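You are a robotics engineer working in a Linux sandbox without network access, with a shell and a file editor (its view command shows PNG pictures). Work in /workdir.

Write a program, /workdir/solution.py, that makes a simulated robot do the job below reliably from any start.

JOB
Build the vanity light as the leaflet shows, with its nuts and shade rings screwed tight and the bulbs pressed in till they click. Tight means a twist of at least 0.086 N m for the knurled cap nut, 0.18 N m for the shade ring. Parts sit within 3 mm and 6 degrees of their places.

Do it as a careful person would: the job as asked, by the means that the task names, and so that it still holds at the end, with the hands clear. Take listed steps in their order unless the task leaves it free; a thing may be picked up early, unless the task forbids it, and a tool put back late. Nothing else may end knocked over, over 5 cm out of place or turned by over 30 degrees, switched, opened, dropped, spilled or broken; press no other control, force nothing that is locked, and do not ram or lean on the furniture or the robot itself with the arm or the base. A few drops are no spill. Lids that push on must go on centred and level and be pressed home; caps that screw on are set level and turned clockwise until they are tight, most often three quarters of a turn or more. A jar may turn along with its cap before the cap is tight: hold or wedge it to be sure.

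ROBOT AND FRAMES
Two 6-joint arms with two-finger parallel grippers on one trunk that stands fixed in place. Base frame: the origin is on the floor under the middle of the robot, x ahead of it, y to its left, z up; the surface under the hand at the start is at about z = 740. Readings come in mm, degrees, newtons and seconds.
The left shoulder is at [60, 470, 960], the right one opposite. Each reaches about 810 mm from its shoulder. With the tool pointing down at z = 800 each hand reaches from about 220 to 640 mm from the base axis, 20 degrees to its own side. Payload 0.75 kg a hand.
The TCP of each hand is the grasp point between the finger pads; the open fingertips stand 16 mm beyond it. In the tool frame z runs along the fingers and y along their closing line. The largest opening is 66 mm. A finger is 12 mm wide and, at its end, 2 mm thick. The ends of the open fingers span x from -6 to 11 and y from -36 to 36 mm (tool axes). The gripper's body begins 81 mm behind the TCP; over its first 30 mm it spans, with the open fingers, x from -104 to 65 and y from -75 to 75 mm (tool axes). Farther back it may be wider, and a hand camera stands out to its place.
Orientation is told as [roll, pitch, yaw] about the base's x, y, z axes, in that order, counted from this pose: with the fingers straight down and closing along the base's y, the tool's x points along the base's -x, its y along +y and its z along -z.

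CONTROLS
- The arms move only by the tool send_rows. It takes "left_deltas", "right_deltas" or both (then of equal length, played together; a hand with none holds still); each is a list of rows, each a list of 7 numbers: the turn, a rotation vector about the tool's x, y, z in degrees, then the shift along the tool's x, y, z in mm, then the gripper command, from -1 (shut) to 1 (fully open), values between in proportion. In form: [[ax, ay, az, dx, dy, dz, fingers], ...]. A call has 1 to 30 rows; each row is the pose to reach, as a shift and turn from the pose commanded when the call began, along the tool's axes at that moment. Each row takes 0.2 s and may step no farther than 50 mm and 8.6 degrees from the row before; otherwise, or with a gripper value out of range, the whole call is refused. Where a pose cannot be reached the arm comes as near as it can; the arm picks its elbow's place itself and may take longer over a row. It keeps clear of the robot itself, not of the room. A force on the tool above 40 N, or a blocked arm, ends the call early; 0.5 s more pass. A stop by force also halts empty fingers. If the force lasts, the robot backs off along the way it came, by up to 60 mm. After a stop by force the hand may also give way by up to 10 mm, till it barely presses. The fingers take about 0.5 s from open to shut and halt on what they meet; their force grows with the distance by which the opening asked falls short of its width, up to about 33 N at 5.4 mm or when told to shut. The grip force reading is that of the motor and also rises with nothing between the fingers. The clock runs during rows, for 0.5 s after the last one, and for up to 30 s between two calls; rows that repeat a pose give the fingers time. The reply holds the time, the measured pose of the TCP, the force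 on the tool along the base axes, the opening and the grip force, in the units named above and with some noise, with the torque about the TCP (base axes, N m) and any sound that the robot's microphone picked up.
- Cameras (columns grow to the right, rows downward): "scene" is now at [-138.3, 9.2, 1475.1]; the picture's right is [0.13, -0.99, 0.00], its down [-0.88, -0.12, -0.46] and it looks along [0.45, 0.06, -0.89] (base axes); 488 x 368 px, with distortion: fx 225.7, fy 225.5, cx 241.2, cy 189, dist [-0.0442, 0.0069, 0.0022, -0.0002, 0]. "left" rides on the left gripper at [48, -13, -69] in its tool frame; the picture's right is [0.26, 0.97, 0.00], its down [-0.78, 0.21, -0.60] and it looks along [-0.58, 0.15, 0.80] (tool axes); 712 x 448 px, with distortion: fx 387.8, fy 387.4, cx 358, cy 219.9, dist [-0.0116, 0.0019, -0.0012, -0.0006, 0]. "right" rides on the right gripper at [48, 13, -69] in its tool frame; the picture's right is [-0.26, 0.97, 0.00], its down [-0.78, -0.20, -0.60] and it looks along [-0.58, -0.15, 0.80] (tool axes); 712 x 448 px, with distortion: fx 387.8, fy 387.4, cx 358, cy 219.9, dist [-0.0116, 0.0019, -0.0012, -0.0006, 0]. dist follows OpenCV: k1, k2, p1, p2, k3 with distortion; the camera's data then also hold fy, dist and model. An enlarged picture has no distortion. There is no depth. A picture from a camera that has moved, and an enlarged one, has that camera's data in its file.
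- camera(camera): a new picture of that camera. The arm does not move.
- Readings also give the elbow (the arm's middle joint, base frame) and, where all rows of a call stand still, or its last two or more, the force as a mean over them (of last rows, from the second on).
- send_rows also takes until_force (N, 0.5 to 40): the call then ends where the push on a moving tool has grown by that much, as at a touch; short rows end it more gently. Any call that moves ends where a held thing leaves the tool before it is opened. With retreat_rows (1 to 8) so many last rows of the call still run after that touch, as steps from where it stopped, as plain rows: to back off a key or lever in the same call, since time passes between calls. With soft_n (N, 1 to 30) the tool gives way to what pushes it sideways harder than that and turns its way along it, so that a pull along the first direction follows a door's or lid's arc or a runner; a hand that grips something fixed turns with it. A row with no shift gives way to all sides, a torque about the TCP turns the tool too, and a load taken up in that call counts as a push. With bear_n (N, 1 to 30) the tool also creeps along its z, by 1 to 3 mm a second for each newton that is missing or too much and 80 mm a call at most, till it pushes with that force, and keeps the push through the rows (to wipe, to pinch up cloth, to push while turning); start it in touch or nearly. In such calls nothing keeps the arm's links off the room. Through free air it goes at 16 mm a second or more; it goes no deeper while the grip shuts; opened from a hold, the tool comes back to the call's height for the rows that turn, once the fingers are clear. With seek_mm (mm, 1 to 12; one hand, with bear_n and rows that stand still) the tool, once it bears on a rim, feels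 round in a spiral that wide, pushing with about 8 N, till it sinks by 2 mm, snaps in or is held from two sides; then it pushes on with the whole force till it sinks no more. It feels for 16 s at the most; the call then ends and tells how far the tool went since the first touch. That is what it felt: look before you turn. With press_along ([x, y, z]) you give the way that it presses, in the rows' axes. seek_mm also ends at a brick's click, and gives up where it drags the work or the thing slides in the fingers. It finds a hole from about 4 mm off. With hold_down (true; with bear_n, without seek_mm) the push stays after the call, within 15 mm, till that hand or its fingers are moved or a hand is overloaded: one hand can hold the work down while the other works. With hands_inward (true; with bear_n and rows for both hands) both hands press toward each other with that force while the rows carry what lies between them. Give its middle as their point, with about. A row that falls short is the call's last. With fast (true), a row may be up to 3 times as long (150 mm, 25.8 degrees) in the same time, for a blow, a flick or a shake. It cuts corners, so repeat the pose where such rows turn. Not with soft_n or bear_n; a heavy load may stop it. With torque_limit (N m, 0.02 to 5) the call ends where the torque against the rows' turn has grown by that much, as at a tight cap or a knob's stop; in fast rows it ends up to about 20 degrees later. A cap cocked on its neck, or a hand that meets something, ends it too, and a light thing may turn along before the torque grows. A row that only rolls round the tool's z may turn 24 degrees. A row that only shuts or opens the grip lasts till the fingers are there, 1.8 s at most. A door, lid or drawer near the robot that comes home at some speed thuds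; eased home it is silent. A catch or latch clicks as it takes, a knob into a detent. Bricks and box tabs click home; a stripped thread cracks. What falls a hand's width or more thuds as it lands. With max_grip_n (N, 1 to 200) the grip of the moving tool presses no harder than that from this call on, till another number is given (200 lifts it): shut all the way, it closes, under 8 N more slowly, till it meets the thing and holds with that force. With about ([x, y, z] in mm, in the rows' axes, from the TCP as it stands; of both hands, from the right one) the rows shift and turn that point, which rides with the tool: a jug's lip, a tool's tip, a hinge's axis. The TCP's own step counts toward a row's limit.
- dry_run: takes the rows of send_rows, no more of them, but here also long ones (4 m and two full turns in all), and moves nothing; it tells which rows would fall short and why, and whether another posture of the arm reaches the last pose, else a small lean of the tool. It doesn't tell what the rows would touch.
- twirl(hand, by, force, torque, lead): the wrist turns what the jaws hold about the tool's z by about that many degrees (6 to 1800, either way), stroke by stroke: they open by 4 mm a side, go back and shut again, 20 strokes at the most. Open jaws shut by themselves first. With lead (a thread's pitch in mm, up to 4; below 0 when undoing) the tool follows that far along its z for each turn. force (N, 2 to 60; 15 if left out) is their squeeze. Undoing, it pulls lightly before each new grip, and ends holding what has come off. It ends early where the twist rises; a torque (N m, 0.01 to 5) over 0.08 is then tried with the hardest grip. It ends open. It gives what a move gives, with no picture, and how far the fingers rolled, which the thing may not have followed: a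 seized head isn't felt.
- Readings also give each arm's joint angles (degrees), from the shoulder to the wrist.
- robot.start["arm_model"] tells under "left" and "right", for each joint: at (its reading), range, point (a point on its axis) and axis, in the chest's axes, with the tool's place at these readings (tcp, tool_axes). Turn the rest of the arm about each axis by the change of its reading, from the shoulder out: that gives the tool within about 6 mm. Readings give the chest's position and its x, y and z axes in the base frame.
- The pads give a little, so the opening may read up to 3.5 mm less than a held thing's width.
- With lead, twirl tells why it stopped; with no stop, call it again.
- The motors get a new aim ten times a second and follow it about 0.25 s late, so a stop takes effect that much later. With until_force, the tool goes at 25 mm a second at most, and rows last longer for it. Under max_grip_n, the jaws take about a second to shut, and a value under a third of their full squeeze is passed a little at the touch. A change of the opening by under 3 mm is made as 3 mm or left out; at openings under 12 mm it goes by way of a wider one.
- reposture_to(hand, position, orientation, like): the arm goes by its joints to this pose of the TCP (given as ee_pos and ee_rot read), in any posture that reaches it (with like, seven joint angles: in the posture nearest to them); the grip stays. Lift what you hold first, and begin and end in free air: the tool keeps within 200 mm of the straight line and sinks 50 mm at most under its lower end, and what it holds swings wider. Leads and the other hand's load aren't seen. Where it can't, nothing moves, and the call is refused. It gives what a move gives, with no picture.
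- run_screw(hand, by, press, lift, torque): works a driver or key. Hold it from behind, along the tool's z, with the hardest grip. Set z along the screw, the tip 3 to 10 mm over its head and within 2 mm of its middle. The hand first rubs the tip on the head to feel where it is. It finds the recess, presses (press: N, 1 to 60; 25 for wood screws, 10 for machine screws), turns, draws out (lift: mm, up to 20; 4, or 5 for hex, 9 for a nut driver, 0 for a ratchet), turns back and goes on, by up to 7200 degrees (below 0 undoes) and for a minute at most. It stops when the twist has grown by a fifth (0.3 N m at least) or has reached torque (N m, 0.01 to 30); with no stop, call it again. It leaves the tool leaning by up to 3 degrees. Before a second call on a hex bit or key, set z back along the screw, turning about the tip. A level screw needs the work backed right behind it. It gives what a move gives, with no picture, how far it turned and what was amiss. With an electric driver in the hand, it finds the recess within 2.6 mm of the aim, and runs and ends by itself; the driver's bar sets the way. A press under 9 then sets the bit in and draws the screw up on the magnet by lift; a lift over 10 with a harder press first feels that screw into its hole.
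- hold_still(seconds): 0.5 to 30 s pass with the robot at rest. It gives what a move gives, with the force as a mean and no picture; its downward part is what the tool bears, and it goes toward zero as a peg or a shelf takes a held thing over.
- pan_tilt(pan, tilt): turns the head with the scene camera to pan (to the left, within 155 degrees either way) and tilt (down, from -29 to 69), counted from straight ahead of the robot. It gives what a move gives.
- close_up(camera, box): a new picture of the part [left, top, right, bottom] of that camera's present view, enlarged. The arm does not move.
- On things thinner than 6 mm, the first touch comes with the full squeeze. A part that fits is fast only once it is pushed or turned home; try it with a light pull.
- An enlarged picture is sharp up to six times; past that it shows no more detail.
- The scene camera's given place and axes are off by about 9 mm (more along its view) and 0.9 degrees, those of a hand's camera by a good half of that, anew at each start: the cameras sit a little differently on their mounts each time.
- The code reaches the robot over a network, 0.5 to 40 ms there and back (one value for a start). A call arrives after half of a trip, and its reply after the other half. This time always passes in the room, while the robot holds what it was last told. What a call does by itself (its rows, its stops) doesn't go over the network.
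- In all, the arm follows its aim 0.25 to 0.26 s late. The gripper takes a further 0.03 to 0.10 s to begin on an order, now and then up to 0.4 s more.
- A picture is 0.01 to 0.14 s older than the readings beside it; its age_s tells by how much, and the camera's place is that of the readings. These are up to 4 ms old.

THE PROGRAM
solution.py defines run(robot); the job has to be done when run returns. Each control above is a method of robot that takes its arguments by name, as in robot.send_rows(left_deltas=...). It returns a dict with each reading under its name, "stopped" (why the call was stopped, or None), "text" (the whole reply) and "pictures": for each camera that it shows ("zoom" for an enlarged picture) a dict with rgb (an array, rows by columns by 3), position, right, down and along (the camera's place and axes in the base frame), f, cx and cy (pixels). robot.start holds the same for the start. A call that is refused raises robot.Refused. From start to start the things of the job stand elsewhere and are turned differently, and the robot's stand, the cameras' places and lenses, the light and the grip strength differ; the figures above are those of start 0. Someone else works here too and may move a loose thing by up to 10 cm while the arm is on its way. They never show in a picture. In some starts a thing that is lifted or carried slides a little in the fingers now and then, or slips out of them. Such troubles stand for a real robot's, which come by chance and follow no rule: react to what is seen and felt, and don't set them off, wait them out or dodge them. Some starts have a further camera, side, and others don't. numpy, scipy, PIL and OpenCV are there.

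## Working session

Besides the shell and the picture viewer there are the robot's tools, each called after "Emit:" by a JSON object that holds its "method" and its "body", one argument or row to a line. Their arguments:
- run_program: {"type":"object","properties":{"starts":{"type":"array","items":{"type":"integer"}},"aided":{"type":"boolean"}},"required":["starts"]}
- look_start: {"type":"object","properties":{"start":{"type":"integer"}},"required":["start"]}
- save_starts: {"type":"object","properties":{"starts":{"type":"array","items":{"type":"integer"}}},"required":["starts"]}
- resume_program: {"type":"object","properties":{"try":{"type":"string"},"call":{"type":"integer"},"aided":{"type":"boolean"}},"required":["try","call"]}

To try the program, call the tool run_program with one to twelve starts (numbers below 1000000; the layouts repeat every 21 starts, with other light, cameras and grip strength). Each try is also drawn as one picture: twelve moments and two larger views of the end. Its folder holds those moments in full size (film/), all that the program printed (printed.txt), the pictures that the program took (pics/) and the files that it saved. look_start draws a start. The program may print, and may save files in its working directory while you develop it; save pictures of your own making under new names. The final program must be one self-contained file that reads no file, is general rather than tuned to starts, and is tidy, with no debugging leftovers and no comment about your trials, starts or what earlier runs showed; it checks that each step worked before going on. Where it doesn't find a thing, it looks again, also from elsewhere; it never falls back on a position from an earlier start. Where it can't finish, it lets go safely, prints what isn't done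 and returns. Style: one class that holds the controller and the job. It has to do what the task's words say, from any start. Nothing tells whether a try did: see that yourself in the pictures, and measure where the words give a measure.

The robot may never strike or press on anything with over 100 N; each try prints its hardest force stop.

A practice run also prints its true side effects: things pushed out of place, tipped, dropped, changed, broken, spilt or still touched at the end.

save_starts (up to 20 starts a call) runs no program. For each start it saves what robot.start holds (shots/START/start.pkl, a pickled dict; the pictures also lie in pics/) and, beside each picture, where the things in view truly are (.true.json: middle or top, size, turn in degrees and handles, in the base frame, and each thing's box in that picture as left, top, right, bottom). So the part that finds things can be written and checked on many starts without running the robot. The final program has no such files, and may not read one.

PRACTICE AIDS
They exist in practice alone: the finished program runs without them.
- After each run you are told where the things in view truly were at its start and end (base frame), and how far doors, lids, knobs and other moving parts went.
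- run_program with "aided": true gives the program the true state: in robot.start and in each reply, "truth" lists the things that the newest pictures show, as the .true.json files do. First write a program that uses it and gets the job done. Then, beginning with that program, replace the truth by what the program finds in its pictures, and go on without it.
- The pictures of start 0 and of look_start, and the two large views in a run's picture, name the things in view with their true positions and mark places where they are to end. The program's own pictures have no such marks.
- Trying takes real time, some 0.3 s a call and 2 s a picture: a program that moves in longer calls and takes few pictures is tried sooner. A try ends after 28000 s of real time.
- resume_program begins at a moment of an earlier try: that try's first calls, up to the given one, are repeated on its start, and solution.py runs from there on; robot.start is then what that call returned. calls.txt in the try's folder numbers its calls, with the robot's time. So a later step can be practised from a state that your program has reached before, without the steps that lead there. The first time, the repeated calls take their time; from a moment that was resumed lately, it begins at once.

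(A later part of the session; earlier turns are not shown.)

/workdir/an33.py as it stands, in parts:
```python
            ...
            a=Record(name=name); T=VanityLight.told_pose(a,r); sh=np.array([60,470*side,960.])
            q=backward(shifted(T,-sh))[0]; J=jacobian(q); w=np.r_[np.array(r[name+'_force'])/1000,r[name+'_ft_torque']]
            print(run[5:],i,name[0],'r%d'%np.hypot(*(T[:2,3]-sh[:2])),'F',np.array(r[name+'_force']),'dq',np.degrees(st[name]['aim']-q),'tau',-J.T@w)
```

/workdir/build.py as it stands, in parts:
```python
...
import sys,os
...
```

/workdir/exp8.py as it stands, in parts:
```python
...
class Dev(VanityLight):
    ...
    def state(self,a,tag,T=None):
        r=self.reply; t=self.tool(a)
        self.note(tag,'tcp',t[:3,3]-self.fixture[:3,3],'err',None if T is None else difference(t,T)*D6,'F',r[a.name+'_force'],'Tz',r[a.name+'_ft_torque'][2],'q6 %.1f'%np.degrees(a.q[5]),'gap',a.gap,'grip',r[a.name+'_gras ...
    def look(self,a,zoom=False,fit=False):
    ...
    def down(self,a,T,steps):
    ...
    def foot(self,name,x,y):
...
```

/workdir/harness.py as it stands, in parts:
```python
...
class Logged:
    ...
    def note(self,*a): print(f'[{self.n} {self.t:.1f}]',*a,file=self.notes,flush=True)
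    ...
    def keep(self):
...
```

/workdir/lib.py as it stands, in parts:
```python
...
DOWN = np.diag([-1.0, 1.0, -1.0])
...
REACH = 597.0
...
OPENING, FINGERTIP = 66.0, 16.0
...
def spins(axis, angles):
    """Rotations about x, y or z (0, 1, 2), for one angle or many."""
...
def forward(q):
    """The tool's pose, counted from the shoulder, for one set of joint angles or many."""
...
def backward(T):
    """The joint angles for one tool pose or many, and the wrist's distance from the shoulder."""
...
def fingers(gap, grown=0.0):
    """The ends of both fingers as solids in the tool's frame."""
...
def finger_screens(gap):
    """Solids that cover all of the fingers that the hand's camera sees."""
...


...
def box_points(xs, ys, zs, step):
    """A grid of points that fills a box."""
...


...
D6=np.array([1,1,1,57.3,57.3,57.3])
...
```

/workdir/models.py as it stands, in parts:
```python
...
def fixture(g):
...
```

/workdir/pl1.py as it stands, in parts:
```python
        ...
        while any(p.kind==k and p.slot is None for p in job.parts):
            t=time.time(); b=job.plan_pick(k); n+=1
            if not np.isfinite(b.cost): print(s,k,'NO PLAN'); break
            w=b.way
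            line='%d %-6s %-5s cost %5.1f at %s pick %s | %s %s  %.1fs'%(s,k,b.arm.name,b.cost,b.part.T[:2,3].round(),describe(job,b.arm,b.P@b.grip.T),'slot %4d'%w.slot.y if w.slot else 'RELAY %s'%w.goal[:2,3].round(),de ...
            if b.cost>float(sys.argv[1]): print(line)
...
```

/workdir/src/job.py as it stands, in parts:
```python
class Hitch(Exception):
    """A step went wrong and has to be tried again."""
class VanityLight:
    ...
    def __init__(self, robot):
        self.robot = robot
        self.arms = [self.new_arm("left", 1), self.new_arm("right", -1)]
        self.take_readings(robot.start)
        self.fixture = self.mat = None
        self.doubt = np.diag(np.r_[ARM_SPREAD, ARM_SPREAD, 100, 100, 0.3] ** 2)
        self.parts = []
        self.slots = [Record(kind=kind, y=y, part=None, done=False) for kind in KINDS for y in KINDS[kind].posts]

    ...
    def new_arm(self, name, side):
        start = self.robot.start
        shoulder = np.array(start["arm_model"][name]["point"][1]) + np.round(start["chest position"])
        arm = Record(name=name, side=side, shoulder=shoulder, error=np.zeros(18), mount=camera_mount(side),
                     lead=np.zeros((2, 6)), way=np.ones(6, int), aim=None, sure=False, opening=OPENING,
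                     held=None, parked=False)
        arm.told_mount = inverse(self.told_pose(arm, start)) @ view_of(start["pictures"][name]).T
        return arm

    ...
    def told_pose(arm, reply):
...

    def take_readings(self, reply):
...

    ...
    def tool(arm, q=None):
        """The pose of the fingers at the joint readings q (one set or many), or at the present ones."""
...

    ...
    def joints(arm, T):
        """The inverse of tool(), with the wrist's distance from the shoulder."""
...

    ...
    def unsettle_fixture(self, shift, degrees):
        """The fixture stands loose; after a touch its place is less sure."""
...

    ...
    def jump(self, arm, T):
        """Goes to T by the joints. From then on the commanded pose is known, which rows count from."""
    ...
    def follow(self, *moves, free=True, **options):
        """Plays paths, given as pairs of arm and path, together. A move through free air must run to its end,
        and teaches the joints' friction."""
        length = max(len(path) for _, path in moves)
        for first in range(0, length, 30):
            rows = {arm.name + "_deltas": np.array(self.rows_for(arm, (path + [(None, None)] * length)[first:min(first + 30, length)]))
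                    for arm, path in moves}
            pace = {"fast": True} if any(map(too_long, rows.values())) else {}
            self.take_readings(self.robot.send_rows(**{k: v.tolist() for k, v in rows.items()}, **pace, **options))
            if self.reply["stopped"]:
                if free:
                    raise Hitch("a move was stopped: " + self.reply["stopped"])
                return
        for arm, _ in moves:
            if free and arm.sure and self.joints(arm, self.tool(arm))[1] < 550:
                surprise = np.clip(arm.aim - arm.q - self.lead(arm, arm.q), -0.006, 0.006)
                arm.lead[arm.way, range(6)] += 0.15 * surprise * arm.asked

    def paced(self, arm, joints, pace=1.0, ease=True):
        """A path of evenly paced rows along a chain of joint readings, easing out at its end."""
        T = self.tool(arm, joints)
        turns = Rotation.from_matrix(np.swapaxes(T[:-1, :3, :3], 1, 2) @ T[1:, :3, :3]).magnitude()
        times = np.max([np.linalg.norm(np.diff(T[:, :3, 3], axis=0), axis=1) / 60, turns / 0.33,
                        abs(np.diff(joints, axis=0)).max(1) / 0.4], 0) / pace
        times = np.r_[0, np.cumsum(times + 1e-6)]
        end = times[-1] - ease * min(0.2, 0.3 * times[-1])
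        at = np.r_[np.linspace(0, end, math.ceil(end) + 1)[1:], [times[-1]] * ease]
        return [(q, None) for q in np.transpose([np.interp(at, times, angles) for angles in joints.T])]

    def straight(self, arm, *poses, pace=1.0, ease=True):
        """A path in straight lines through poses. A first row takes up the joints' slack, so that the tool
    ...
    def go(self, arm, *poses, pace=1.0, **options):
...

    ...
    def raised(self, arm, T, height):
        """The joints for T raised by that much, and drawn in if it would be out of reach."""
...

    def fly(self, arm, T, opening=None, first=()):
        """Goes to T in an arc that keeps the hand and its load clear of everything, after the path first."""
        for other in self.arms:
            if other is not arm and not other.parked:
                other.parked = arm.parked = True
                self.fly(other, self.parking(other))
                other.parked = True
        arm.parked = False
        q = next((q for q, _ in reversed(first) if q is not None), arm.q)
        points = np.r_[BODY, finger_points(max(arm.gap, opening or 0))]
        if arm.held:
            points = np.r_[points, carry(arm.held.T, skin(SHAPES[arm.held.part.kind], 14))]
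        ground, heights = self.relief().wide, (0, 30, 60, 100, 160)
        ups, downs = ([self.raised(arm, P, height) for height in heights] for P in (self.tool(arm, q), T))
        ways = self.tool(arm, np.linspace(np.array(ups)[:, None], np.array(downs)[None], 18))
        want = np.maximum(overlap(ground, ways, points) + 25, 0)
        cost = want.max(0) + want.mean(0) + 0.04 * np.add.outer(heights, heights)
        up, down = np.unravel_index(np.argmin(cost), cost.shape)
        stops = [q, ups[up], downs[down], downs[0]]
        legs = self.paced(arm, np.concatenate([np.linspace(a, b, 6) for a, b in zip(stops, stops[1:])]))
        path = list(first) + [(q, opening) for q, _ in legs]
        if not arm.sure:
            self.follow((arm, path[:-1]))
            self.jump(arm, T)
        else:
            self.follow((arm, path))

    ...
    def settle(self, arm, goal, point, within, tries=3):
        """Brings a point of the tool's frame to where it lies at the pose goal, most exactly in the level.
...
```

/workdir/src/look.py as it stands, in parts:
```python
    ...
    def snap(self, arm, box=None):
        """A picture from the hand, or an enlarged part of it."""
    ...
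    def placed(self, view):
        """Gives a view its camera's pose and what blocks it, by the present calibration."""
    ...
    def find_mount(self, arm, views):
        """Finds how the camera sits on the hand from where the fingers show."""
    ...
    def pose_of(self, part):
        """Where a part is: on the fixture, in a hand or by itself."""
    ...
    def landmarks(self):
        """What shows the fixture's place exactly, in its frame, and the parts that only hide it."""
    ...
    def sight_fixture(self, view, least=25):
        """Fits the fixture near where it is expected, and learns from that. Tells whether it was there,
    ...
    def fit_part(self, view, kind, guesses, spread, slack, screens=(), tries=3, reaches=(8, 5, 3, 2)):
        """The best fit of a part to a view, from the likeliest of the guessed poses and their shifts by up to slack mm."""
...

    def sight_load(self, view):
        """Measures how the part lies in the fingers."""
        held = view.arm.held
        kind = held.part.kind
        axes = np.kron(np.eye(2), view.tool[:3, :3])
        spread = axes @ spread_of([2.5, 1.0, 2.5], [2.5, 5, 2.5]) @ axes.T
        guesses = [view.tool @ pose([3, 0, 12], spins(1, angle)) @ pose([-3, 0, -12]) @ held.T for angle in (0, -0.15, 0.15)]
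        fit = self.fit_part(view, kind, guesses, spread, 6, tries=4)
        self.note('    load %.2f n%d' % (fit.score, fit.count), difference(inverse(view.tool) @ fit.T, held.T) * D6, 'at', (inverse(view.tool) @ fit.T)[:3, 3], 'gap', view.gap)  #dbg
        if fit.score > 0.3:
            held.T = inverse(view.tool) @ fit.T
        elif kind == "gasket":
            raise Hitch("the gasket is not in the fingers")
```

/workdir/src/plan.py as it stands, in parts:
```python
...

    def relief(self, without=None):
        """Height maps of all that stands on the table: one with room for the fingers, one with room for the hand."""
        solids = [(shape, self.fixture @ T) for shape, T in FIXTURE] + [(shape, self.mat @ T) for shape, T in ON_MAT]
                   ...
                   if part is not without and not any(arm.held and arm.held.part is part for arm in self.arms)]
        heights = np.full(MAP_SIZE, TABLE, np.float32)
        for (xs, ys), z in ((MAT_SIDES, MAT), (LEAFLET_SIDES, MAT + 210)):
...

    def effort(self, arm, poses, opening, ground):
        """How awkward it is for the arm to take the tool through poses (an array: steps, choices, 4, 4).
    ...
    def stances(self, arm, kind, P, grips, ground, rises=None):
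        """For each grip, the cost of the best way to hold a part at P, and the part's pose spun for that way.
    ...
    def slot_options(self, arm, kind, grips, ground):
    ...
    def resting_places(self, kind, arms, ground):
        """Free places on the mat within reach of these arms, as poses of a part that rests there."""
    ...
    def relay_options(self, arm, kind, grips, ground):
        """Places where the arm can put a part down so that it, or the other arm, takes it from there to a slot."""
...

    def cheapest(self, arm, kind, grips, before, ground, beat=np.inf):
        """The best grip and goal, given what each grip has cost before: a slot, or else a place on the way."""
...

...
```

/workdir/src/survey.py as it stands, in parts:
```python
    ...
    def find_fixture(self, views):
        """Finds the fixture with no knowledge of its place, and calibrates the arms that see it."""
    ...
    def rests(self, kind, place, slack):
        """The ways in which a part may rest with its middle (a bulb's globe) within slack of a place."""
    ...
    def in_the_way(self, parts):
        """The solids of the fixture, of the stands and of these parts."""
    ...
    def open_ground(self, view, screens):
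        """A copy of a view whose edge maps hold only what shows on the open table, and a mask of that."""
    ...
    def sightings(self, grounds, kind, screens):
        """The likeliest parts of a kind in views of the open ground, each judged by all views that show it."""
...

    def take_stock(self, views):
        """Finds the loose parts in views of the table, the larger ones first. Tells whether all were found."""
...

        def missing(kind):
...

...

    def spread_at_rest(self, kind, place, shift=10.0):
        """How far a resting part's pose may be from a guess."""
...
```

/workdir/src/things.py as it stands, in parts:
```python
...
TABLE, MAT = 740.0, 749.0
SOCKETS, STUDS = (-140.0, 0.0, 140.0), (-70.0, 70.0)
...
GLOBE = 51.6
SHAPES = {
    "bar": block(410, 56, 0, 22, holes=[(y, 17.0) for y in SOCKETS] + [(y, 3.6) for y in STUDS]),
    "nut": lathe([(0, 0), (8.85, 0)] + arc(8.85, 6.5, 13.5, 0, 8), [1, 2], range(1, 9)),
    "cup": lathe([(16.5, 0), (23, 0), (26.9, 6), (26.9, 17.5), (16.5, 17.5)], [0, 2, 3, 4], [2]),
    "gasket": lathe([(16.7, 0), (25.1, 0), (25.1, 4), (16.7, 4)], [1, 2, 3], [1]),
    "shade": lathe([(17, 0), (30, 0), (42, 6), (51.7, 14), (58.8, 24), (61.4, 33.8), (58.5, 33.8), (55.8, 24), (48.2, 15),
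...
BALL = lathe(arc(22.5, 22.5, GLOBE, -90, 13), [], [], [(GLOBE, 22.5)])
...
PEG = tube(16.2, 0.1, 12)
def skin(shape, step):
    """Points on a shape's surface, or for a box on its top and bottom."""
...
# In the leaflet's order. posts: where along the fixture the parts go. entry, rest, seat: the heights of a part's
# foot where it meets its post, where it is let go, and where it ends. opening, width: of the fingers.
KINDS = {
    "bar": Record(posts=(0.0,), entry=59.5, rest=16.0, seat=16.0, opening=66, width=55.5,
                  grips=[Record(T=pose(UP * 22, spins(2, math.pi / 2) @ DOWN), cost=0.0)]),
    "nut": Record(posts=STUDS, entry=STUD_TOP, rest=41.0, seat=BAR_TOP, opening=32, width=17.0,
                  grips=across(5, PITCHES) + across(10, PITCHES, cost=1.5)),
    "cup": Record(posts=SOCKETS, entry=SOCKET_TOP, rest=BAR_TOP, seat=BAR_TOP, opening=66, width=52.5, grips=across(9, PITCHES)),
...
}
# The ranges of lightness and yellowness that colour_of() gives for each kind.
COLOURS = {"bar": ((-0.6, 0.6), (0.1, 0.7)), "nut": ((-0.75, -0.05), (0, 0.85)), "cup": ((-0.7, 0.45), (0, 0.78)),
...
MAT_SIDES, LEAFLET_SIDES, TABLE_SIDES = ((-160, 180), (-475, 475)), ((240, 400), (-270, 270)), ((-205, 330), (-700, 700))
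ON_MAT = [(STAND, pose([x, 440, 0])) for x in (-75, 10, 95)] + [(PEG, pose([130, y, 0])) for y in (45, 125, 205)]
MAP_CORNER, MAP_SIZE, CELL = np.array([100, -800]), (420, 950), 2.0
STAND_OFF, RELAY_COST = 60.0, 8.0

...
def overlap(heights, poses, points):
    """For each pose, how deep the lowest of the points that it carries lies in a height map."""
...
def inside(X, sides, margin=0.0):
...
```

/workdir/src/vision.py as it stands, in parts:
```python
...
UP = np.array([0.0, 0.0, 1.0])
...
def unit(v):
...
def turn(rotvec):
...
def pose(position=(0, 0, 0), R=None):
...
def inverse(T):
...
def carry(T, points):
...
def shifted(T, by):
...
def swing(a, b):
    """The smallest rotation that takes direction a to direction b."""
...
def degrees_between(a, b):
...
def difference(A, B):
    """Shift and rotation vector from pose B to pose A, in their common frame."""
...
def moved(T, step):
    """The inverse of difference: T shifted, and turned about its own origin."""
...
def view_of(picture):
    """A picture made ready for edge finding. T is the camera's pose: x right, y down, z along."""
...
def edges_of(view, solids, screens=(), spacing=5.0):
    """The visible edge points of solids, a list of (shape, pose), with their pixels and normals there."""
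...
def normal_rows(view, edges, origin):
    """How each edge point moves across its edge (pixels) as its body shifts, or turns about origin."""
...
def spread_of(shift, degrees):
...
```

```bash
cd /workdir; python3 - <<'E'
p='/workdir/src/plan.py'; s=open(p).read()
a=s.index('    def relief('); b=s.index('        heights = np.full(MAP_SIZE')
s=s[:a]+'''    def standing(self, without=None):
        """The parts that are in no hand."""
        return [part for part in self.parts if part is not without and not any(arm.held and arm.held.part is part for arm in self.arms)]

    def relief(self, parts):
        """Height maps of the table with these parts: one with room for the fingers, one with room for the hand."""
        solids = self.in_the_way(parts) + [(shape, self.mat @ T) for shape, T in ON_MAT if shape is PEG]
'''+s[b:]
a=s.index('    def cheapest(')
s=s[:a]+'''    def cheapest(self, arm, part, grips, before, early, beat=np.inf):
        """The best grip and goal, given what each grip has cost before: a slot, or else a place on the way.
        A part that is taken early goes to a place that stays in reach when the shades are on."""
        ground = self.relief(self.standing(part) + (SHADES_ON if early else []))
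        options = [] if early else self.slot_options(arm, part.kind, grips, ground)
        if before.min() + RELAY_COST + 2 < min([beat] + [(option.cost + before).min() for option in options]):
            options += self.relay_options(arm, part.kind, grips, ground)
        if not options:
            return Record(cost=np.inf)
        option = min(options, key=lambda option: (option.cost + before).min())
        k = np.argmin(option.cost + before)
        return Record(cost=option.cost[k] + before[k], grip=k, goal=option.poses[k], slot=option.slot)

    def grip_costs(self, arm, part, ground):
        grips = KINDS[part.kind].grips
        cost, poses = self.stances(arm, part.kind, part.T, grips, ground)
        return cost + [grip.cost + 3 * part.failed.count(k) + 2 * len(part.failed) for k, grip in enumerate(grips)], poses

    def plan_pick(self, parts, early):
        """Which of these parts to take next, with which arm and how."""
        choices, best = [], Record(cost=np.inf)
        for part in parts:
            ground = self.relief(self.standing(part))
            choices += [(arm, part, *self.grip_costs(arm, part, ground)) for arm in self.arms]
        for arm, part, cost, poses in sorted(choices, key=lambda choice: choice[2].min()):
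            if cost.min() < best.cost:
                way = self.cheapest(arm, part, KINDS[part.kind].grips, cost, early, best.cost)
                if way.cost < best.cost:
                    best = Record(cost=way.cost, arm=arm, part=part, grip=way.grip, P=poses[way.grip], way=way)
        return best

    def shut_in(self):
        """The loose rings that would be much harder to take once the shades are on."""
        rings = []
        for ring in self.loose("ring"):
            others = [part for part in self.standing(ring) if part.kind != "shade"]
            now, later = (min(self.grip_costs(arm, ring, self.relief(parts))[0].min() for arm in self.arms)
                          for parts in (self.standing(ring), others + SHADES_ON))
            if later > now + RELAY_COST:
                rings.append(ring)
        return rings

    def loose(self, kind):
        return [part for part in self.parts if part.kind == kind and not part.slot]

    def lookout(self, arm, hover, slot):
        """A pose near the one over a post, from which the post's place can be told best."""
        marks, screens = self.landmarks()
        marks, post = [(shape, self.fixture @ T) for shape, T in marks], carry(self.fixture, [0, slot.y, KINDS[slot.kind].entry])
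        load, ground = SHAPES[slot.kind], self.relief(self.standing())
        screens = [(shape, T) for shape, T in screens if not np.allclose(T, self.pose_of(arm.held.part))]
        sideways = [np.zeros(3)] + [spins(2, k * math.pi / 4)[:, 0] * way for way in (45, 90) for k in range(8)]
        best = (np.inf, shifted(hover, UP * 30))
        for shift in [side + UP * rise for side in sideways for rise in (25, 55)]:
            way = np.array([shifted(hover, shift * [t, t, 1]) for t in (1, 0.5, 0)])
            cost = self.effort(arm, way[:, None], arm.gap, ground)[0] / 30 + np.linalg.norm(shift) / 250
            if cost < best[0] and overlap(ground.tight, way @ arm.held.T, skin(load, 12)).max() < -10:
                view = Record(**{**vars(arm.lens), "T": way[0] @ arm.mount})
                hidden = screens + [(load, way[0] @ arm.held.T)] + [(solid, way[0]) for solid in finger_screens(arm.gap)]
                rows = normal_rows(view, edges_of(view, marks, hidden, 10), post)
                doubt = np.linalg.inv(rows.T @ rows / 8 + np.linalg.inv(spread_of(2, 0.5)))
                best = min(best, (cost + math.sqrt(doubt[0, 0] + doubt[1, 1]), way[0]), key=lambda pair: pair[0])
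        return best[1]

    def over_post(self, slot, height):
        """An arm and its joints such that the last joint's axis meets the fingertips at that height of a post,
        as upright as the reach allows."""
        point = carry(self.fixture, [0, slot.y, height])
        arm = min(self.arms, key=lambda arm: np.linalg.norm(point - arm.shoulder))
        bearing = math.atan2(*(point - arm.shoulder)[1::-1])
        for lean in np.radians(np.arange(0, 25, 0.5)):
            T = pose(point, spins(2, bearing) @ spins(1, -lean) @ DOWN) @ pose([0, 0, -FINGERTIP]) @ moved(pose(), arm.error[12:])
            if self.joints(arm, T)[1] < 590:
                return arm, T
        raise Hitch("the fixture is out of reach")
'''
s=s.replace('"""An arm and its joints such that the last joint\'s axis meets the fingertips at that height of a post,\n        as upright as the reach allows."""','"""An arm, and a pose for it with the fingertips at that height of a post and the last joint\'s axis\n        through the post there, as upright as the reach allows."""')
open(p,'w').write(s)

p='/workdir/src/things.py'; s=open(p).read()
s=s.replace("STAND_OFF, RELAY_COST = 60.0, 8.0","""SHADES_ON = [Record(kind="shade", T=pose([0, y, KINDS["shade"].seat]), slot=True) for y in SOCKETS]
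STAND_OFF, RELAY_COST = 60.0, 8.0
TILES = ((0, 0, 364, 229), (348, 0, 712, 229), (174, 200, 538, 429))""")
open(p,'w').write(s)

p='/workdir/src/job.py'; s=open(p).read()
s=s.replace('''        arm.told_mount = inverse(self.told_pose(arm, start)) @ view_of(start["pictures"][name]).T
''','''        view = view_of(start["pictures"][name])
        arm.told_mount = inverse(self.told_pose(arm, start)) @ view.T
        arm.lens = Record(f=view.f, c=view.c, dist=view.dist, size=view.size)
''')
s=s.replace("        self.parts = []\n","        self.parts, self.phantoms, self.last_seen = [], [], {}\n")
s=s.replace('''            self.take_readings(self.robot.send_rows(**{k: v.tolist() for k, v in rows.items()}, **pace, **options))
''','''            self.take_readings(self.robot.send_rows(**{k: v.tolist() for k, v in rows.items()}, **pace, **options))
            self.feel_loads()
''')
s=s.replace('''    def paced(self''','''    def feel_loads(self):
        for arm in self.arms:
            if arm.held and (arm.gap < KINDS[arm.held.part.kind].least or "left the tool" in (self.reply["stopped"] or "")):
                part = arm.held.part
                part.T, arm.held = self.pose_of(part), None
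                self.forget(part)
                raise Hitch(f"the {part.kind} slipped out of the fingers")

    def paced(self''')
s=s.replace("def fly(self, arm, T, opening=None, first=()):","def fly(self, arm, T, opening=None):").replace(" clear of everything, after the path first."," clear of everything.")
s=s.replace("        q = next((q for q, _ in reversed(first) if q is not None), arm.q)\n","")
s=s.replace("self.relief().wide","self.relief(self.standing()).wide").replace("for P in (self.tool(arm, q), T))","for P in (self.tool(arm), T))").replace("stops = [q, ups[up]","stops = [arm.q, ups[up]")
s=s.replace("path = list(first) + [(q, opening) for q, _ in legs]","path = [(q, opening) for q, _ in legs]")
s=s.replace('''            self.follow((arm, path[:-1]))
''','''            self.follow((arm, path[:-1] or [(None, opening)]))
''')
open(p,'w').write(s)

p='/workdir/src/things.py'; s=open(p).read()
for k,w,l in (('bar',55.5,50),('nut',17.0,12),('cup',52.5,44),('gasket',49.5,0),('shade',3.6,1.0),('ring',44.3,38),('bulb',44.0,38)):
    import re
    s,n=re.subn(r'("%s": Record\(.*?width=%s)'%(k,re.escape(str(w))),r'\1, least=%s'%l,s); assert n==1,k
s=s.replace("opening, width: of the fingers.","opening, width, least: the fingers' gap\n# on the way to a part, on it, and below which it is gone.")
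open(p,'w').write(s)

p='/workdir/src/survey.py'; s=open(p).read()
a=s.index('    def take_stock('); b=s.index('    def spread_at_rest')
s=s[:a]+'''    def missing(self, kind):
        return len(KINDS[kind].posts) - sum(part.kind == kind for part in self.parts)

    def take_stock(self, views, least):
        """Finds missing parts in views of the table, the larger ones first, if their worth is at least that."""
        for kinds in (("bar", "shade"), ("cup", "gasket", "ring"), ("bulb",), ("nut",)):
            screens, kinds = self.in_the_way(self.standing()), [kind for kind in kinds if self.missing(kind)]
            grounds = [self.open_ground(view, screens) for view in views if kinds and view.enlarged == (kinds == ["nut"])]
            fits = [fit for kind in kinds for fit in self.sightings(grounds, kind, screens) if inside(carry(inverse(self.mat), fit.place), TABLE_SIDES)]
            for fit in fits:
                fit.worth *= 0.8 ** sum(kind == fit.kind and np.linalg.norm(place - fit.place) < 20 for kind, place in self.phantoms)
            for fit in sorted(fits, key=lambda fit: -fit.worth):
                apart = all(np.linalg.norm((carry(part.T, SHAPES[part.kind].middle) - fit.place)[:2])
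                            > 0.6 * (min(SHAPES[part.kind].size, 40) + min(SHAPES[fit.kind].size, 40)) for part in self.parts if not part.slot)
                if apart and fit.worth > (0.5 if self.missing(fit.kind) else 0.62): self.note('  stock', fit.kind, fit.place.round(), '%.2f %.2f' % (fit.worth, fit.score), 'tilt %.0f' % degrees_between(fit.T[:3, 2], UP), '' if self.missing(fit.kind) else 'SPARE')  #dbg
                if self.missing(fit.kind) and fit.worth > least and apart:
                    self.parts.append(Record(kind=fit.kind, T=fit.T, slot=None, failed=[]))

    def forget(self, part):
        """Strikes off a part that is not where it was thought to be."""
        self.last_seen[part.kind] = self.pose_of(part)[:3, 3]
        self.parts = [other for other in self.parts if other is not part]
        if part.slot:
            part.slot.part, part.slot.done = None, False

    def viewpoint(self, arm, place, twist=0.0):
        """A pose from which the hand's camera has a place and what is round it in view."""
        out = (place - arm.shoulder) * [1, 1, 0]
        position = arm.shoulder + unit(out) * np.clip(np.linalg.norm(out) - 100, 220, 490) + UP * 40
        return pose(position, spins(2, math.atan2(out[1], out[0]) + twist) @ DOWN)

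    def nearest_arm(self, place):
        return min(self.arms, key=lambda arm: np.linalg.norm(place - arm.shoulder))

    def survey(self):
        """Both hands sweep the table with their cameras, to find the cameras' mounts, the fixture and the parts."""
        views = []
        for ys in ((700, -340), (450, -200), (200, -80)):
            stops = [(arm, pose([235, y, 1100], spins(2, math.radians(-15 * arm.side)) @ DOWN)) for arm, y in zip(self.arms, ys)]
            if views:
                self.follow(*[(arm, self.straight(arm, T)) for arm, T in stops])
            for arm, T in stops:
                if not arm.sure:
                    self.jump(arm, T)
            views += [self.snap(arm, box) for arm in self.arms for box in (None,) + TILES]
        whole = [view for view in views if not view.enlarged]
        for arm in self.arms:
            score = self.find_mount(arm, [view for view in whole if view.arm is arm])
            self.note('mount %.2f' % score)  #dbg
            if score < 0.45:
                raise Hitch("the fingers were not found in the hand's pictures")
        self.find_fixture([self.placed(view) for view in whole])
        for arm in self.arms:
            if not arm.error.any():
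                self.look_at_fixture(arm)
        self.mat = self.fixture
        self.take_stock([self.placed(view) for view in views], 0.55)

    def look_at_fixture(self, arm):
        """Finds the fixture anew, from one viewpoint after another."""
        for twist in (0, -0.4, 0.4):
            self.fly(arm, self.viewpoint(arm, self.fixture[:3, 3], twist), None if arm.held else OPENING)
            if self.sight_fixture(self.snap(arm), least=80):
                return
            self.unsettle_fixture(20, 5)
        raise Hitch("the fixture was not found")

    def search(self, kind):
        """Looks for a missing part from one viewpoint after another, first where it was last seen."""
        near, views, count = self.last_seen.get(kind, self.mat[:3, 3]), [], self.missing(kind)
        places = sorted(carry(self.mat, box_points((-110, 170), (-600, 600), (0, 0), 280)), key=lambda place: np.linalg.norm(place - near))
        for place, twist in [(near, 0), (near, 0.7), (near, -0.7)] * (kind in self.last_seen) + [(place, 0) for place in places]:
            arm = self.nearest_arm(place)
            self.fly(arm, self.viewpoint(arm, place, twist), OPENING)
            fresh = [self.snap(arm, box) for box in (None,) + TILES * (kind == "nut")]
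            self.sight_fixture(fresh[0], least=100)
            views += fresh
            self.take_stock([self.placed(view) for view in fresh], 0.66)
            if self.missing(kind) < count:
                return
        self.take_stock(views, 0.52)
        if self.missing(kind) == count:
            raise Hitch(f"a {kind} was not found")

'''+s[b:]
open(p,'w').write(s)
p='/workdir/src/plan.py'; s=open(p).read()
s=s.replace("arm = min(self.arms, key=lambda arm: np.linalg.norm(point - arm.shoulder))","arm = self.nearest_arm(point)")
open(p,'w').write(s)
E
cat > src/work.py <<'E'

    # ------------------------------------------------------------ taking and putting down

    def sight_part(self, arm, part, P):
        """Measures a loose part from close by. Returns its pose, spun as nearly like P as can be."""
        view, kind = self.snap(arm), part.kind
        self.sight_fixture(view, least=120)
        place = carry(P, (BALL if kind == "bulb" else SHAPES[kind]).middle)
        fit = self.fit_part(view, kind, [P] + self.rests(kind, place, 12), self.spread_at_rest(kind, place), 18,
                            self.in_the_way(self.standing(part)), tries=5)
        self.note('    part %.2f %.2f n%d' % (fit.worth, fit.score, fit.count), difference(fit.T, P)[:3], 'axis', fit.T[:3, 2], 'z %.1f' % fit.T[2, 3])  #dbg
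        if fit.worth < 0.42:
            self.phantoms.append((kind, place))
            self.forget(part)
            raise Hitch(f"the {kind} is not where it was")
        part.T = fit.T
        return fit.T if kind == "bar" else pose(fit.T[:3, 3], swing(P[:3, 2], fit.T[:3, 2]) @ P[:3, :3])

    def pick(self, parts, early=False):
        """Takes the handiest of these parts. If it lies otherwise than was thought, the grip is planned anew."""
        for _ in range(4):
            plan = self.plan_pick(parts, early)
            if plan.cost > 150:
                raise Hitch(f"no {parts[0].kind} can be reached")
            arm, part, spec = plan.arm, plan.part, KINDS[plan.part.kind]
            grip = spec.grips[plan.grip].T
            self.note('PICK', part.kind, arm.name, 'cost %.1f' % plan.cost, 'grip', plan.grip, plan.P[:3, 3], self.told(arm, plan.P @ grip), 'to', plan.way.slot.y if plan.way.slot else plan.way.goal[:2, 3])  #dbg
            self.fly(arm, plan.P @ grip @ pose([0, 0, -STAND_OFF]), spec.opening)
            P, parts = self.sight_part(arm, part, plan.P), [part]
            if degrees_between(P[:3, 2], plan.P[:3, 2]) < 8 and np.linalg.norm(P[:3, 3] - plan.P[:3, 3]) < 20:
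                break
        T = P @ grip
        if self.joints(arm, T)[1] > REACH + 3:
            raise Hitch(f"the {part.kind} is out of reach")
        part.failed.append(plan.grip)
        self.go(arm, T @ pose([0, 0, -32]), T, pace=0.5)
        self.settle(arm, T, [3, 0, FINGERTIP], 2.2, tries=2)
        self.grip(arm, 43 if part.kind == "gasket" else 0)
        self.note('    gap', arm.gap)  #dbg
        if abs(arm.gap - spec.width) > 4.5 and part.kind != "gasket" or arm.gap < spec.least:
            self.let_go(arm, spec.opening)
            raise Hitch(f"the fingers missed the {part.kind}")
        held = inverse(self.tool(arm)) @ P
        arm.held = Record(part=part, T=shifted(held, [0, -(held @ grip @ pose([3, 0, FINGERTIP]))[1, 3], 0]), early=early, misses=0)
        self.go(arm, self.tool(arm, self.raised(arm, self.tool(arm), 22)), pace=0.3)
        if part.kind == "gasket":
            self.grip(arm, 47.5)
        part.failed.pop()

    def let_go(self, arm, opening):
        """Opens the fingers and draws them back."""
        arm.held = None
        self.grip(arm, opening)
        back = self.tool(arm) @ pose([0, 0, -STAND_OFF])
        self.go(arm, self.tool(arm) @ pose([0, 0, -20]), self.tool(arm, self.raised(arm, back, 1)), pace=0.6)

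    def deliver(self, arm):
        """Takes the held part to its post, or to a place from which it can be taken there."""
        held = arm.held
        way = self.cheapest(arm, held.part, [Record(T=inverse(held.T))], np.zeros(1), held.early)
        if way.cost > 150:
            way = self.way_down(arm)
        self.note('DELIVER', held.part.kind, 'cost %.1f' % way.cost, way.slot.y if way.slot else way.goal[:2, 3], self.told(arm, way.goal @ inverse(held.T)))  #dbg
        if way.slot:
            self.insert(arm, way.slot, inverse(self.fixture) @ way.goal)
        else:
            self.put_down(arm, way.goal)

    def way_down(self, arm):
        """A free place for the held part that needs the least turn of the hand."""
        kind, P = arm.held.part.kind, self.pose_of(arm.held.part)
        places = self.resting_places(kind, [arm], self.relief(self.standing()))
        if not places:
            raise Hitch(f"there is no room for the {kind}")
        goal = min(places, key=lambda T: degrees_between(T[:3, 2], P[:3, 2]))
        return Record(cost=0, slot=None, goal=pose(goal[:3, 3], swing(P[:3, 2], goal[:3, 2]) @ P[:3, :3]))

    def put_down(self, arm, goal):
        held = arm.held
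        self.fly(arm, shifted(goal, UP * 25) @ inverse(held.T))
        view = self.snap(arm)
        self.sight_fixture(view, least=120)
        if self.sight_load(view):
            self.go(arm, shifted(goal, UP * 6) @ inverse(held.T), shifted(goal, UP * -1.5) @ inverse(held.T), pace=0.3, free=False)
            self.note('    put down', difference(self.pose_of(held.part), goal) * D6)  #dbg
            held.part.T = pose([*self.pose_of(held.part)[:2, 3], goal[2, 3]], goal)
            self.let_go(arm, KINDS[held.part.kind].opening)

    # ------------------------------------------------------------ mounting

    def insert(self, arm, slot, spun):
        """Lowers the held part onto its post, lets go and checks that it sits there."""
        spec, held = KINDS[slot.kind], arm.held

        def at(height):
            return self.fixture @ pose([0, slot.y, height], spun) @ inverse(held.T)

        self.fly(arm, self.lookout(arm, at(spec.entry + 4), slot))
        view = self.snap(arm)
        if self.sight_fixture(view) is False:
            self.unsettle_fixture(15, 4)
            return self.look_at_fixture(arm)
        if not self.sight_load(view):
            return
        hover = at(spec.entry + 3.5)
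        self.go(arm, pose([*hover[:2, 3], max(view.tool[2, 3] - 10, hover[2, 3] + 12)], hover), hover, pace=0.6)
        self.settle(arm, hover, held.T[:3, 3], 0.6 if slot.kind == "nut" else 1.0)
        height = self.lower(arm, at, spec)
        if height > spec.rest + 4 and (held.misses or height < spec.entry - 5):
            way = (-self.tool(arm)[2, :3]).tolist()
            self.follow((arm, [(None, None)] * 3), free=False, bear_n=4, seek_mm=3, press_along=way)
            height = self.pose_of(held.part)[2, 3] - MAT
            self.note('    sought %.1f' % height, (inverse(self.fixture) @ self.pose_of(held.part))[:2, 3] - [0, slot.y])  #dbg
        self.unsettle_fixture(0.7, 0.15)
        if height > max(spec.rest + 4, spec.entry - 9):
            held.misses += 1
            self.go(arm, at(spec.entry + 15), pace=0.4)
            raise Hitch(f"the {slot.kind} did not go onto its post")
        held.part.T, held.part.slot, slot.part = pose([0, slot.y, height], spun), slot, held.part
        self.let_go(arm, spec.opening)
        self.check_seat(arm, slot, spec.rest if slot.kind in ("nut", "ring", "bulb") else spec.seat)
        slot.done = slot.kind not in ("nut", "ring", "bulb")

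    def lower(self, arm, at, spec):
        """Lowers the held part in steps, as long as it follows. Returns the height of its foot."""
        for goal in [level for level in (spec.entry - 6, spec.entry - 16) if level > spec.rest + 1] + [spec.rest - 1]:
            self.go(arm, at(goal), pace=0.25, free=False)
            height = goal + self.tool(arm)[2, 3] - at(goal)[2, 3]
            self.note('    lower to %.1f: %.1f' % (goal, height), (inverse(self.fixture) @ self.pose_of(arm.held.part))[:2, 3], self.reply[arm.name + '_force'])  #dbg
            if height > goal + 3.5 or self.reply["stopped"]:
                break
        return height

    def check_seat(self, arm, slot, height):
        """Looks whether a part sits on its post at that height. If not, it counts as loose again."""
        view, part, spec = self.snap(arm), slot.part, KINDS[slot.kind]
        self.sight_fixture(view)
        guesses = [self.fixture @ pose([0, slot.y, z], part.T) for z in np.arange(spec.seat, spec.entry + 1, 5)]
        fit = self.fit_part(view, slot.kind, guesses, spread_of([1, 1, 4], [3, 3, 1]), 2, self.in_the_way(self.standing(part)))
        found = inverse(self.fixture) @ fit.T
        self.note('    seat %.2f %.2f n%d' % (fit.worth, fit.score, fit.count), found[:3, 3] - [0, slot.y, 0], 'tilt %.1f' % degrees_between(found[:3, 2], UP), 'want', height)  #dbg
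        part.T = pose([0, slot.y, height], part.T if slot.kind == "bar" else None)

    def roll(self, arm, rows, **options):
        """Plays rows of (roll in degrees, shift along the fingers, opening), which mostly move the last joint alone."""
        aim = arm.aim
        self.take_readings(self.robot.send_rows(**{arm.name + "_deltas": [[0, 0, a, 0, 0, z, 2 * gap / OPENING - 1] for a, z, gap in rows]}, **options))
        angle, shift, arm.opening = rows[-1]
        if not self.reply["stopped"]:
            arm.aim = backward(forward(aim) @ pose([0, 0, shift], spins(2, math.radians(angle))))[0]
            arm.way[5] = angle > 0 if angle else arm.way[5]

    def take_post(self, slot, height, opening, roll):
        """Brings open fingers down round, or onto, the part on a post, with the last joint at roll degrees."""
        for rise in (40, 0):
            arm, T = self.over_post(slot, height)
            q = np.r_[self.joints(arm, T)[0][:5], math.radians(roll)]
            T = self.tool(arm, q)
            if rise:
                self.fly(arm, self.tool(arm, self.raised(arm, T @ pose([0, 0, -rise]), 1)), opening)
                self.sight_fixture(self.snap(arm))
        self.note('POST', slot.kind, slot.y, arm.name, self.told(arm, T))  #dbg
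        return arm, T

    def screw(self, slot):
        """Turns a nut or a ring clockwise, stroke by stroke, till it is tight."""
        spec, thread = KINDS[slot.kind], THREADS[slot.kind]
        arm, T = self.take_post(slot, spec.rest + thread.grip, spec.width + 10, -160)
        self.go(arm, T @ pose([0, 0, -18]), T, pace=0.4)
        self.settle(arm, T, [0, 0, FINGERTIP], 0.6)
        gap, sunk, total = spec.width + 10, 0.0, 0.0
        for stroke in range(8):
            sink = min(thread.lead, spec.rest - spec.seat + 2 - sunk)
            sunk += sink
            self.roll(arm, [(0, 0, 0), (0, sink, 0)], max_grip_n=thread.squeeze)
            before = arm.q[5]
            self.note('    shut', arm.gap, (inverse(self.fixture) @ self.tool(arm) @ pose([0, 0, 16]))[:3, 3], self.reply[arm.name + '_force'], self.reply[arm.name + '_grasp_force'])  #dbg
            angles = np.linspace(0, 165 - math.degrees(arm.aim[5]), 15)[1:]
            self.roll(arm, [(a, 0, 0) for a in angles], torque_limit=thread.torque)
            total += math.degrees(arm.q[5] - before)
            self.note('    stroke', stroke, 'total %.0f' % total, 'twist %.3f' % self.twist(arm), arm.gap, (inverse(self.fixture) @ self.tool(arm) @ pose([0, 0, 16]))[:3, 3], self.reply[arm.name + '_force'])  #dbg
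            if self.reply["stopped"]:
                break
            angles = np.linspace(0, -160 - math.degrees(arm.aim[5]), 15)
            self.roll(arm, [(a, 0, gap) for a in angles])
        self.prove(arm, slot)  #dbg
        self.roll(arm, [(0, 0, gap)], max_grip_n=200)
        self.unsettle_fixture(2, 0.5)
        self.let_go(arm, gap)
        self.check_seat(arm, slot, spec.seat)
        slot.done = True

    def twist(self, arm):
        """The torque with which the part resists a clockwise turn."""
        return -float(self.tool(arm)[:3, 2] @ self.reply[arm.name + "_ft_torque"])

    def press(self, slot):
        """Presses a bulb down by its top till it clicks."""
        spec = KINDS["bulb"]
        arm, T = self.take_post(slot, spec.rest + GLOBE + 21.4, 14, 0)
        hover = shifted(T, UP * 6)
        self.go(arm, hover, pace=0.4)
        self.settle(arm, hover, [3, 0, FINGERTIP], 1.0)
        for depth in (3, 7, 11, 15, 19):
            self.go(arm, shifted(T, UP * -depth), pace=0.2, free=False)
            self.note('    press', depth, difference(self.tool(arm), T) * D6, self.reply[arm.name + '_force'])  #dbg
            if "click" in self.reply["text"] or self.reply["stopped"]:
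                break
        self.unsettle_fixture(1, 0.3)
        self.let_go(arm, 14)
        self.grip(arm, OPENING)
        self.check_seat(arm, slot, spec.seat)
        slot.done = True

    # ------------------------------------------------------------ the job

    def advance(self, kind):
        """Takes the next step toward having all parts of a kind mounted."""
        holder = next((arm for arm in self.arms if arm.held), None)
        begun = next((slot for slot in self.slots if slot.part and not slot.done), None)
        if holder:
            self.deliver(holder)
        elif begun:
            (self.press if begun.kind == "bulb" else self.screw)(begun)
        elif not self.loose(kind):
            self.search(kind)
        elif kind == "shade" and len(self.loose(kind)) == 3 and self.shut_in():
            self.pick(self.shut_in(), early=True)
        else:
            self.pick(self.loose(kind))

    def build(self):
        for kind in KINDS:
            hitches = 0
            while not all(slot.done for slot in self.slots if slot.kind == kind):
                try:
                    self.advance(kind)
                except Hitch as hitch:
                    self.note('HITCH', hitch)  #dbg
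                    hitches += 1
                    if hitches > 8:
                        raise
E
python3 - <<'E'
p='/workdir/src/look.py'; s=open(p).read()
a=s.index('    def sight_load')
s=s[:a]+'''    def sight_load(self, view):
        """Measures how the part lies in the fingers. Tells whether that is nearly as it was thought."""
        held = view.arm.held
        kind, was = held.part.kind, held.T
        axes = np.kron(np.eye(2), view.tool[:3, :3])
        spread = axes @ spread_of([2.5, 1.0, 2.5], [2.5, 5, 2.5]) @ axes.T
        guesses = [view.tool @ pose([3, 0, 12], spins(1, angle)) @ pose([-3, 0, -12]) @ held.T for angle in (0, -0.15, 0.15)]
        fit = self.fit_part(view, kind, guesses, spread, 6, tries=4)
        self.note('    load %.2f n%d' % (fit.score, fit.count), difference(inverse(view.tool) @ fit.T, held.T) * D6, 'at', (inverse(view.tool) @ fit.T)[:3, 3], 'gap', view.gap)  #dbg
        if fit.score > 0.3:
            held.T = inverse(view.tool) @ fit.T
        elif kind == "gasket":
            held.part.T, view.arm.held = view.tool @ held.T, None
            self.forget(held.part)
            raise Hitch("the gasket is not in the fingers")
        return degrees_between(was[:3, 2], held.T[:3, 2]) < 10
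'''
open(p,'w').write(s)
p='/workdir/src/things.py'; s=open(p).read()
s=s.replace("# The ranges of lightness","""# grip: the fingertips' height above the foot. lead: how far a stroke takes the part down. squeeze in N, torque in N m.
THREADS = {"nut": Record(grip=5.0, lead=1.5, squeeze=15, torque=0.09), "ring": Record(grip=7.0, lead=2.3, squeeze=15, torque=0.18)}
# The ranges of lightness""")
open(p,'w').write(s)
E
cat > d1.py <<'E'
class Dev(VanityLight):
    def told(self,arm,T):
        q,d=self.joints(arm,T); return 'lean %.0f d %.0f q456 %s'%(degrees_between(T[:3,2],-UP),d,np.degrees(q[3:]).round())
    def advance(self,kind):
        self.robot.keep(); super().advance(kind)
    def prove(self,arm,slot):
        forces=(THREADS[slot.kind].squeeze,)+((24,200) if slot.y>0 else ())
        for f in forces:
            for d in (1,1,2,4):
                q=arm.q[5]; self.roll(arm,[(d,0,0)]*3,max_grip_n=f); self.note('      prove',f,d,'moved %.2f'%np.degrees(arm.q[5]-q),'lag %.2f'%np.degrees(arm.aim[5]-arm.q[5]),'twist %.3f'%self.twist(arm),'grip',self.reply[arm.name+'_grasp_force'])
    def main(self):
        if self.fixture is None: self.survey()
        for kind in list(KINDS)[:STAGES]:
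            hitches=0
            while not all(slot.done for slot in self.slots if slot.kind==kind):
                try: self.advance(kind)
                except Hitch as h:
                    self.note('HITCH',h); hitches+=1
                    if hitches>2: raise
STAGES=3
E
sed -i 's/b=job.plan_pick(k)/b=job.plan_pick(job.shut_in(),True) if k=="shade" and len(job.loose(k))==3 and job.shut_in() else job.plan_pick(job.loose(k),False)/; s/b.P@b.grip.T/b.P@KINDS[b.part.kind].grips[b.grip].T/; s/w.goal@b.grip.T/w.goal@KINDS[b.part.kind].grips[b.grip].T/; s/%(s,k,b.arm.name/%(s,b.part.kind,b.arm.name/' pl1.py
python3 build.py d1.py harness.py; python3 pl1.py 13 $(seq 0 19)
```

```text
0 nut    right cost  25.0 at [ 269. -254.] pick lean 55 d 196 q4 -120 q5  59 q6  138 | RELAY [318.  55.] lean 48 d 510 q4  -64 q5  50 q6  -68  0.1s
0 ring   left  cost  15.3 at [560.  13.] pick lean 35 d 563 q4  -22 q5  35 q6   36 | RELAY [318. 138.] lean 35 d 496 q4   25 q5  79 q6 -145  0.3s
0 picks 21 parts 16 time 2.4
1 ring   left  cost  15.2 at [573.  25.] pick lean 35 d 560 q4  -12 q5  31 q6   20 | RELAY [318. 138.] lean 35 d 496 q4   25 q5  79 q6 -145  0.3s
1 picks 21 parts 16 time 2.5
2 picks 21 parts 16 time 2.6
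3 ring   right cost  17.8 at [ 673. -129.] pick lean 48 d 559 q4   51 q5  25 q6  -67 | slot    0 lean 48 d 563 q4  -29 q5  26 q6   38  0.1s
3 picks 19 parts 16 time 1.5
4 nut NO PLAN
4 ring   left  cost  16.4 at [570.  16.] pick lean 35 d 569 q4  -21 q5  36 q6   36 | RELAY [318.  31.] lean 35 d 523 q4   37 q5  70 q6 -120  0.3s
4 picks 19 parts 16 time 2.0
5 ring   right cost  17.1 at [611. -47.] pick lean 35 d 574 q4    3 q5  34 q6   -5 | RELAY [318.  62.] lean 35 d 512 q4  -45 q5  41 q6   85  0.4s
5 picks 20 parts 17 time 2.0
6 ring   left  cost  24.9 at [673.  71.] pick lean 48 d 581 q4   31 q5  24 q6  -40 | RELAY [368. 236.] lean 48 d 463 q4   38 q5  79 q6 -146  0.3s
6 picks 22 parts 16 time 2.6
7 ring   right cost  15.6 at [584. -98.] pick lean 35 d 563 q4   37 q5  49 q6  -74 | RELAY [318.  62.] lean 35 d 512 q4  -45 q5  41 q6   85  0.1s
7 bulb NO PLAN
7 picks 20 parts 17 time 1.7
8 ring   left  cost  14.5 at [606.  34.] pick lean 42 d 580 q4  -40 q5  41 q6 -117 | slot  140 lean 42 d 522 q4  -27 q5  95 q6  -36  0.1s
8 ring   right cost 279.2 at [ 685. -106.] pick lean 42 d 583 q4   -0 q5  27 q6    1 | slot -140 lean 42 d 499 q4  -50 q5  34 q6   76  0.0s
8 bulb NO PLAN
8 picks 19 parts 16 time 1.7
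9 ring NO PLAN
9 bulb   left  cost  25.3 at [627. 732.] pick lean 48 d 548 q4   61 q5  45 q6   -2 | slot  140 lean 65 d 527 q4  -51 q5 103 q6  132  0.0s
9 picks 20 parts 17 time 1.8
10 ring   left  cost  14.0 at [630. 174.] pick lean 29 d 539 q4   13 q5  33 q6  149 | RELAY [318. 179.] lean 48 d 471 q4   37 q5  80 q6   33  0.3s
10 shade  right cost  18.0 at [625. -87.] pick lean 18 d 569 q4    8 q5  55 q6   90 | RELAY [318.  24.] lean 30 d 522 q4   35 q5  61 q6  -13  0.0s
10 bulb   left  cost  18.5 at [683. 527.] pick lean 40 d 569 q4  -44 q5  52 q6  -18 | slot    0 lean 65 d 536 q4  -48 q5 108 q6  134  0.0s
10 picks 20 parts 16 time 2.2
11 shade NO PLAN
11 bulb   left  cost  19.6 at [454. 760.] pick lean 22 d 581 q4  -19 q5  87 q6    8 | slot  140 lean 65 d 488 q4  -43 q5 105 q6  143  0.0s
11 picks 17 parts 16 time 1.4
12 cup    right cost  15.9 at [622. -81.] pick lean 35 d 563 q4   19 q5  33 q6  148 | RELAY [318.  55.] lean 35 d 521 q4  -44 q5  49 q6  -87  0.1s
12 ring   right cost  15.9 at [538.   1.] pick lean 35 d 564 q4   28 q5  38 q6  -49 | RELAY [318. -28.] lean 35 d 526 q4  -36 q5  70 q6  120  0.4s
12 bulb NO PLAN
12 picks 23 parts 18 time 2.8
13 ring   left  cost  16.4 at [633. 117.] pick lean 37 d 555 q4  -30 q5  32 q6 -150 | RELAY [318. 179.] lean 48 d 471 q4   37 q5  80 q6   33  0.4s
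13 picks 21 parts 16 time 2.5
14 picks 20 parts 16 time 2.3
15 picks 20 parts 16 time 1.9
16 ring   right cost  15.2 at [594. -47.] pick lean 35 d 561 q4    2 q5  30 q6   -4 | RELAY [318.  62.] lean 35 d 512 q4  -45 q5  41 q6   85  0.3s
16 ring   left  cost 1075.9 at [712. 324.] pick lean 48 d 555 q4  -60 q5  39 q6   89 | slot    0 lean 48 d 502 q4   58 q5  57 q6 -107  0.0s
16 picks 19 parts 16 time 1.5
17 picks 21 parts 16 time 2.5
18 picks 20 parts 16 time 2.0
19 nut    right cost  22.8 at [657. -99.] pick lean 35 d 586 q4  -13 q5  38 q6   22 | RELAY [318.  57.] lean 35 d 530 q4   43 q5  51 q6  -93  0.1s
19 ring NO PLAN
19 picks 21 parts 16 time 2.8
```

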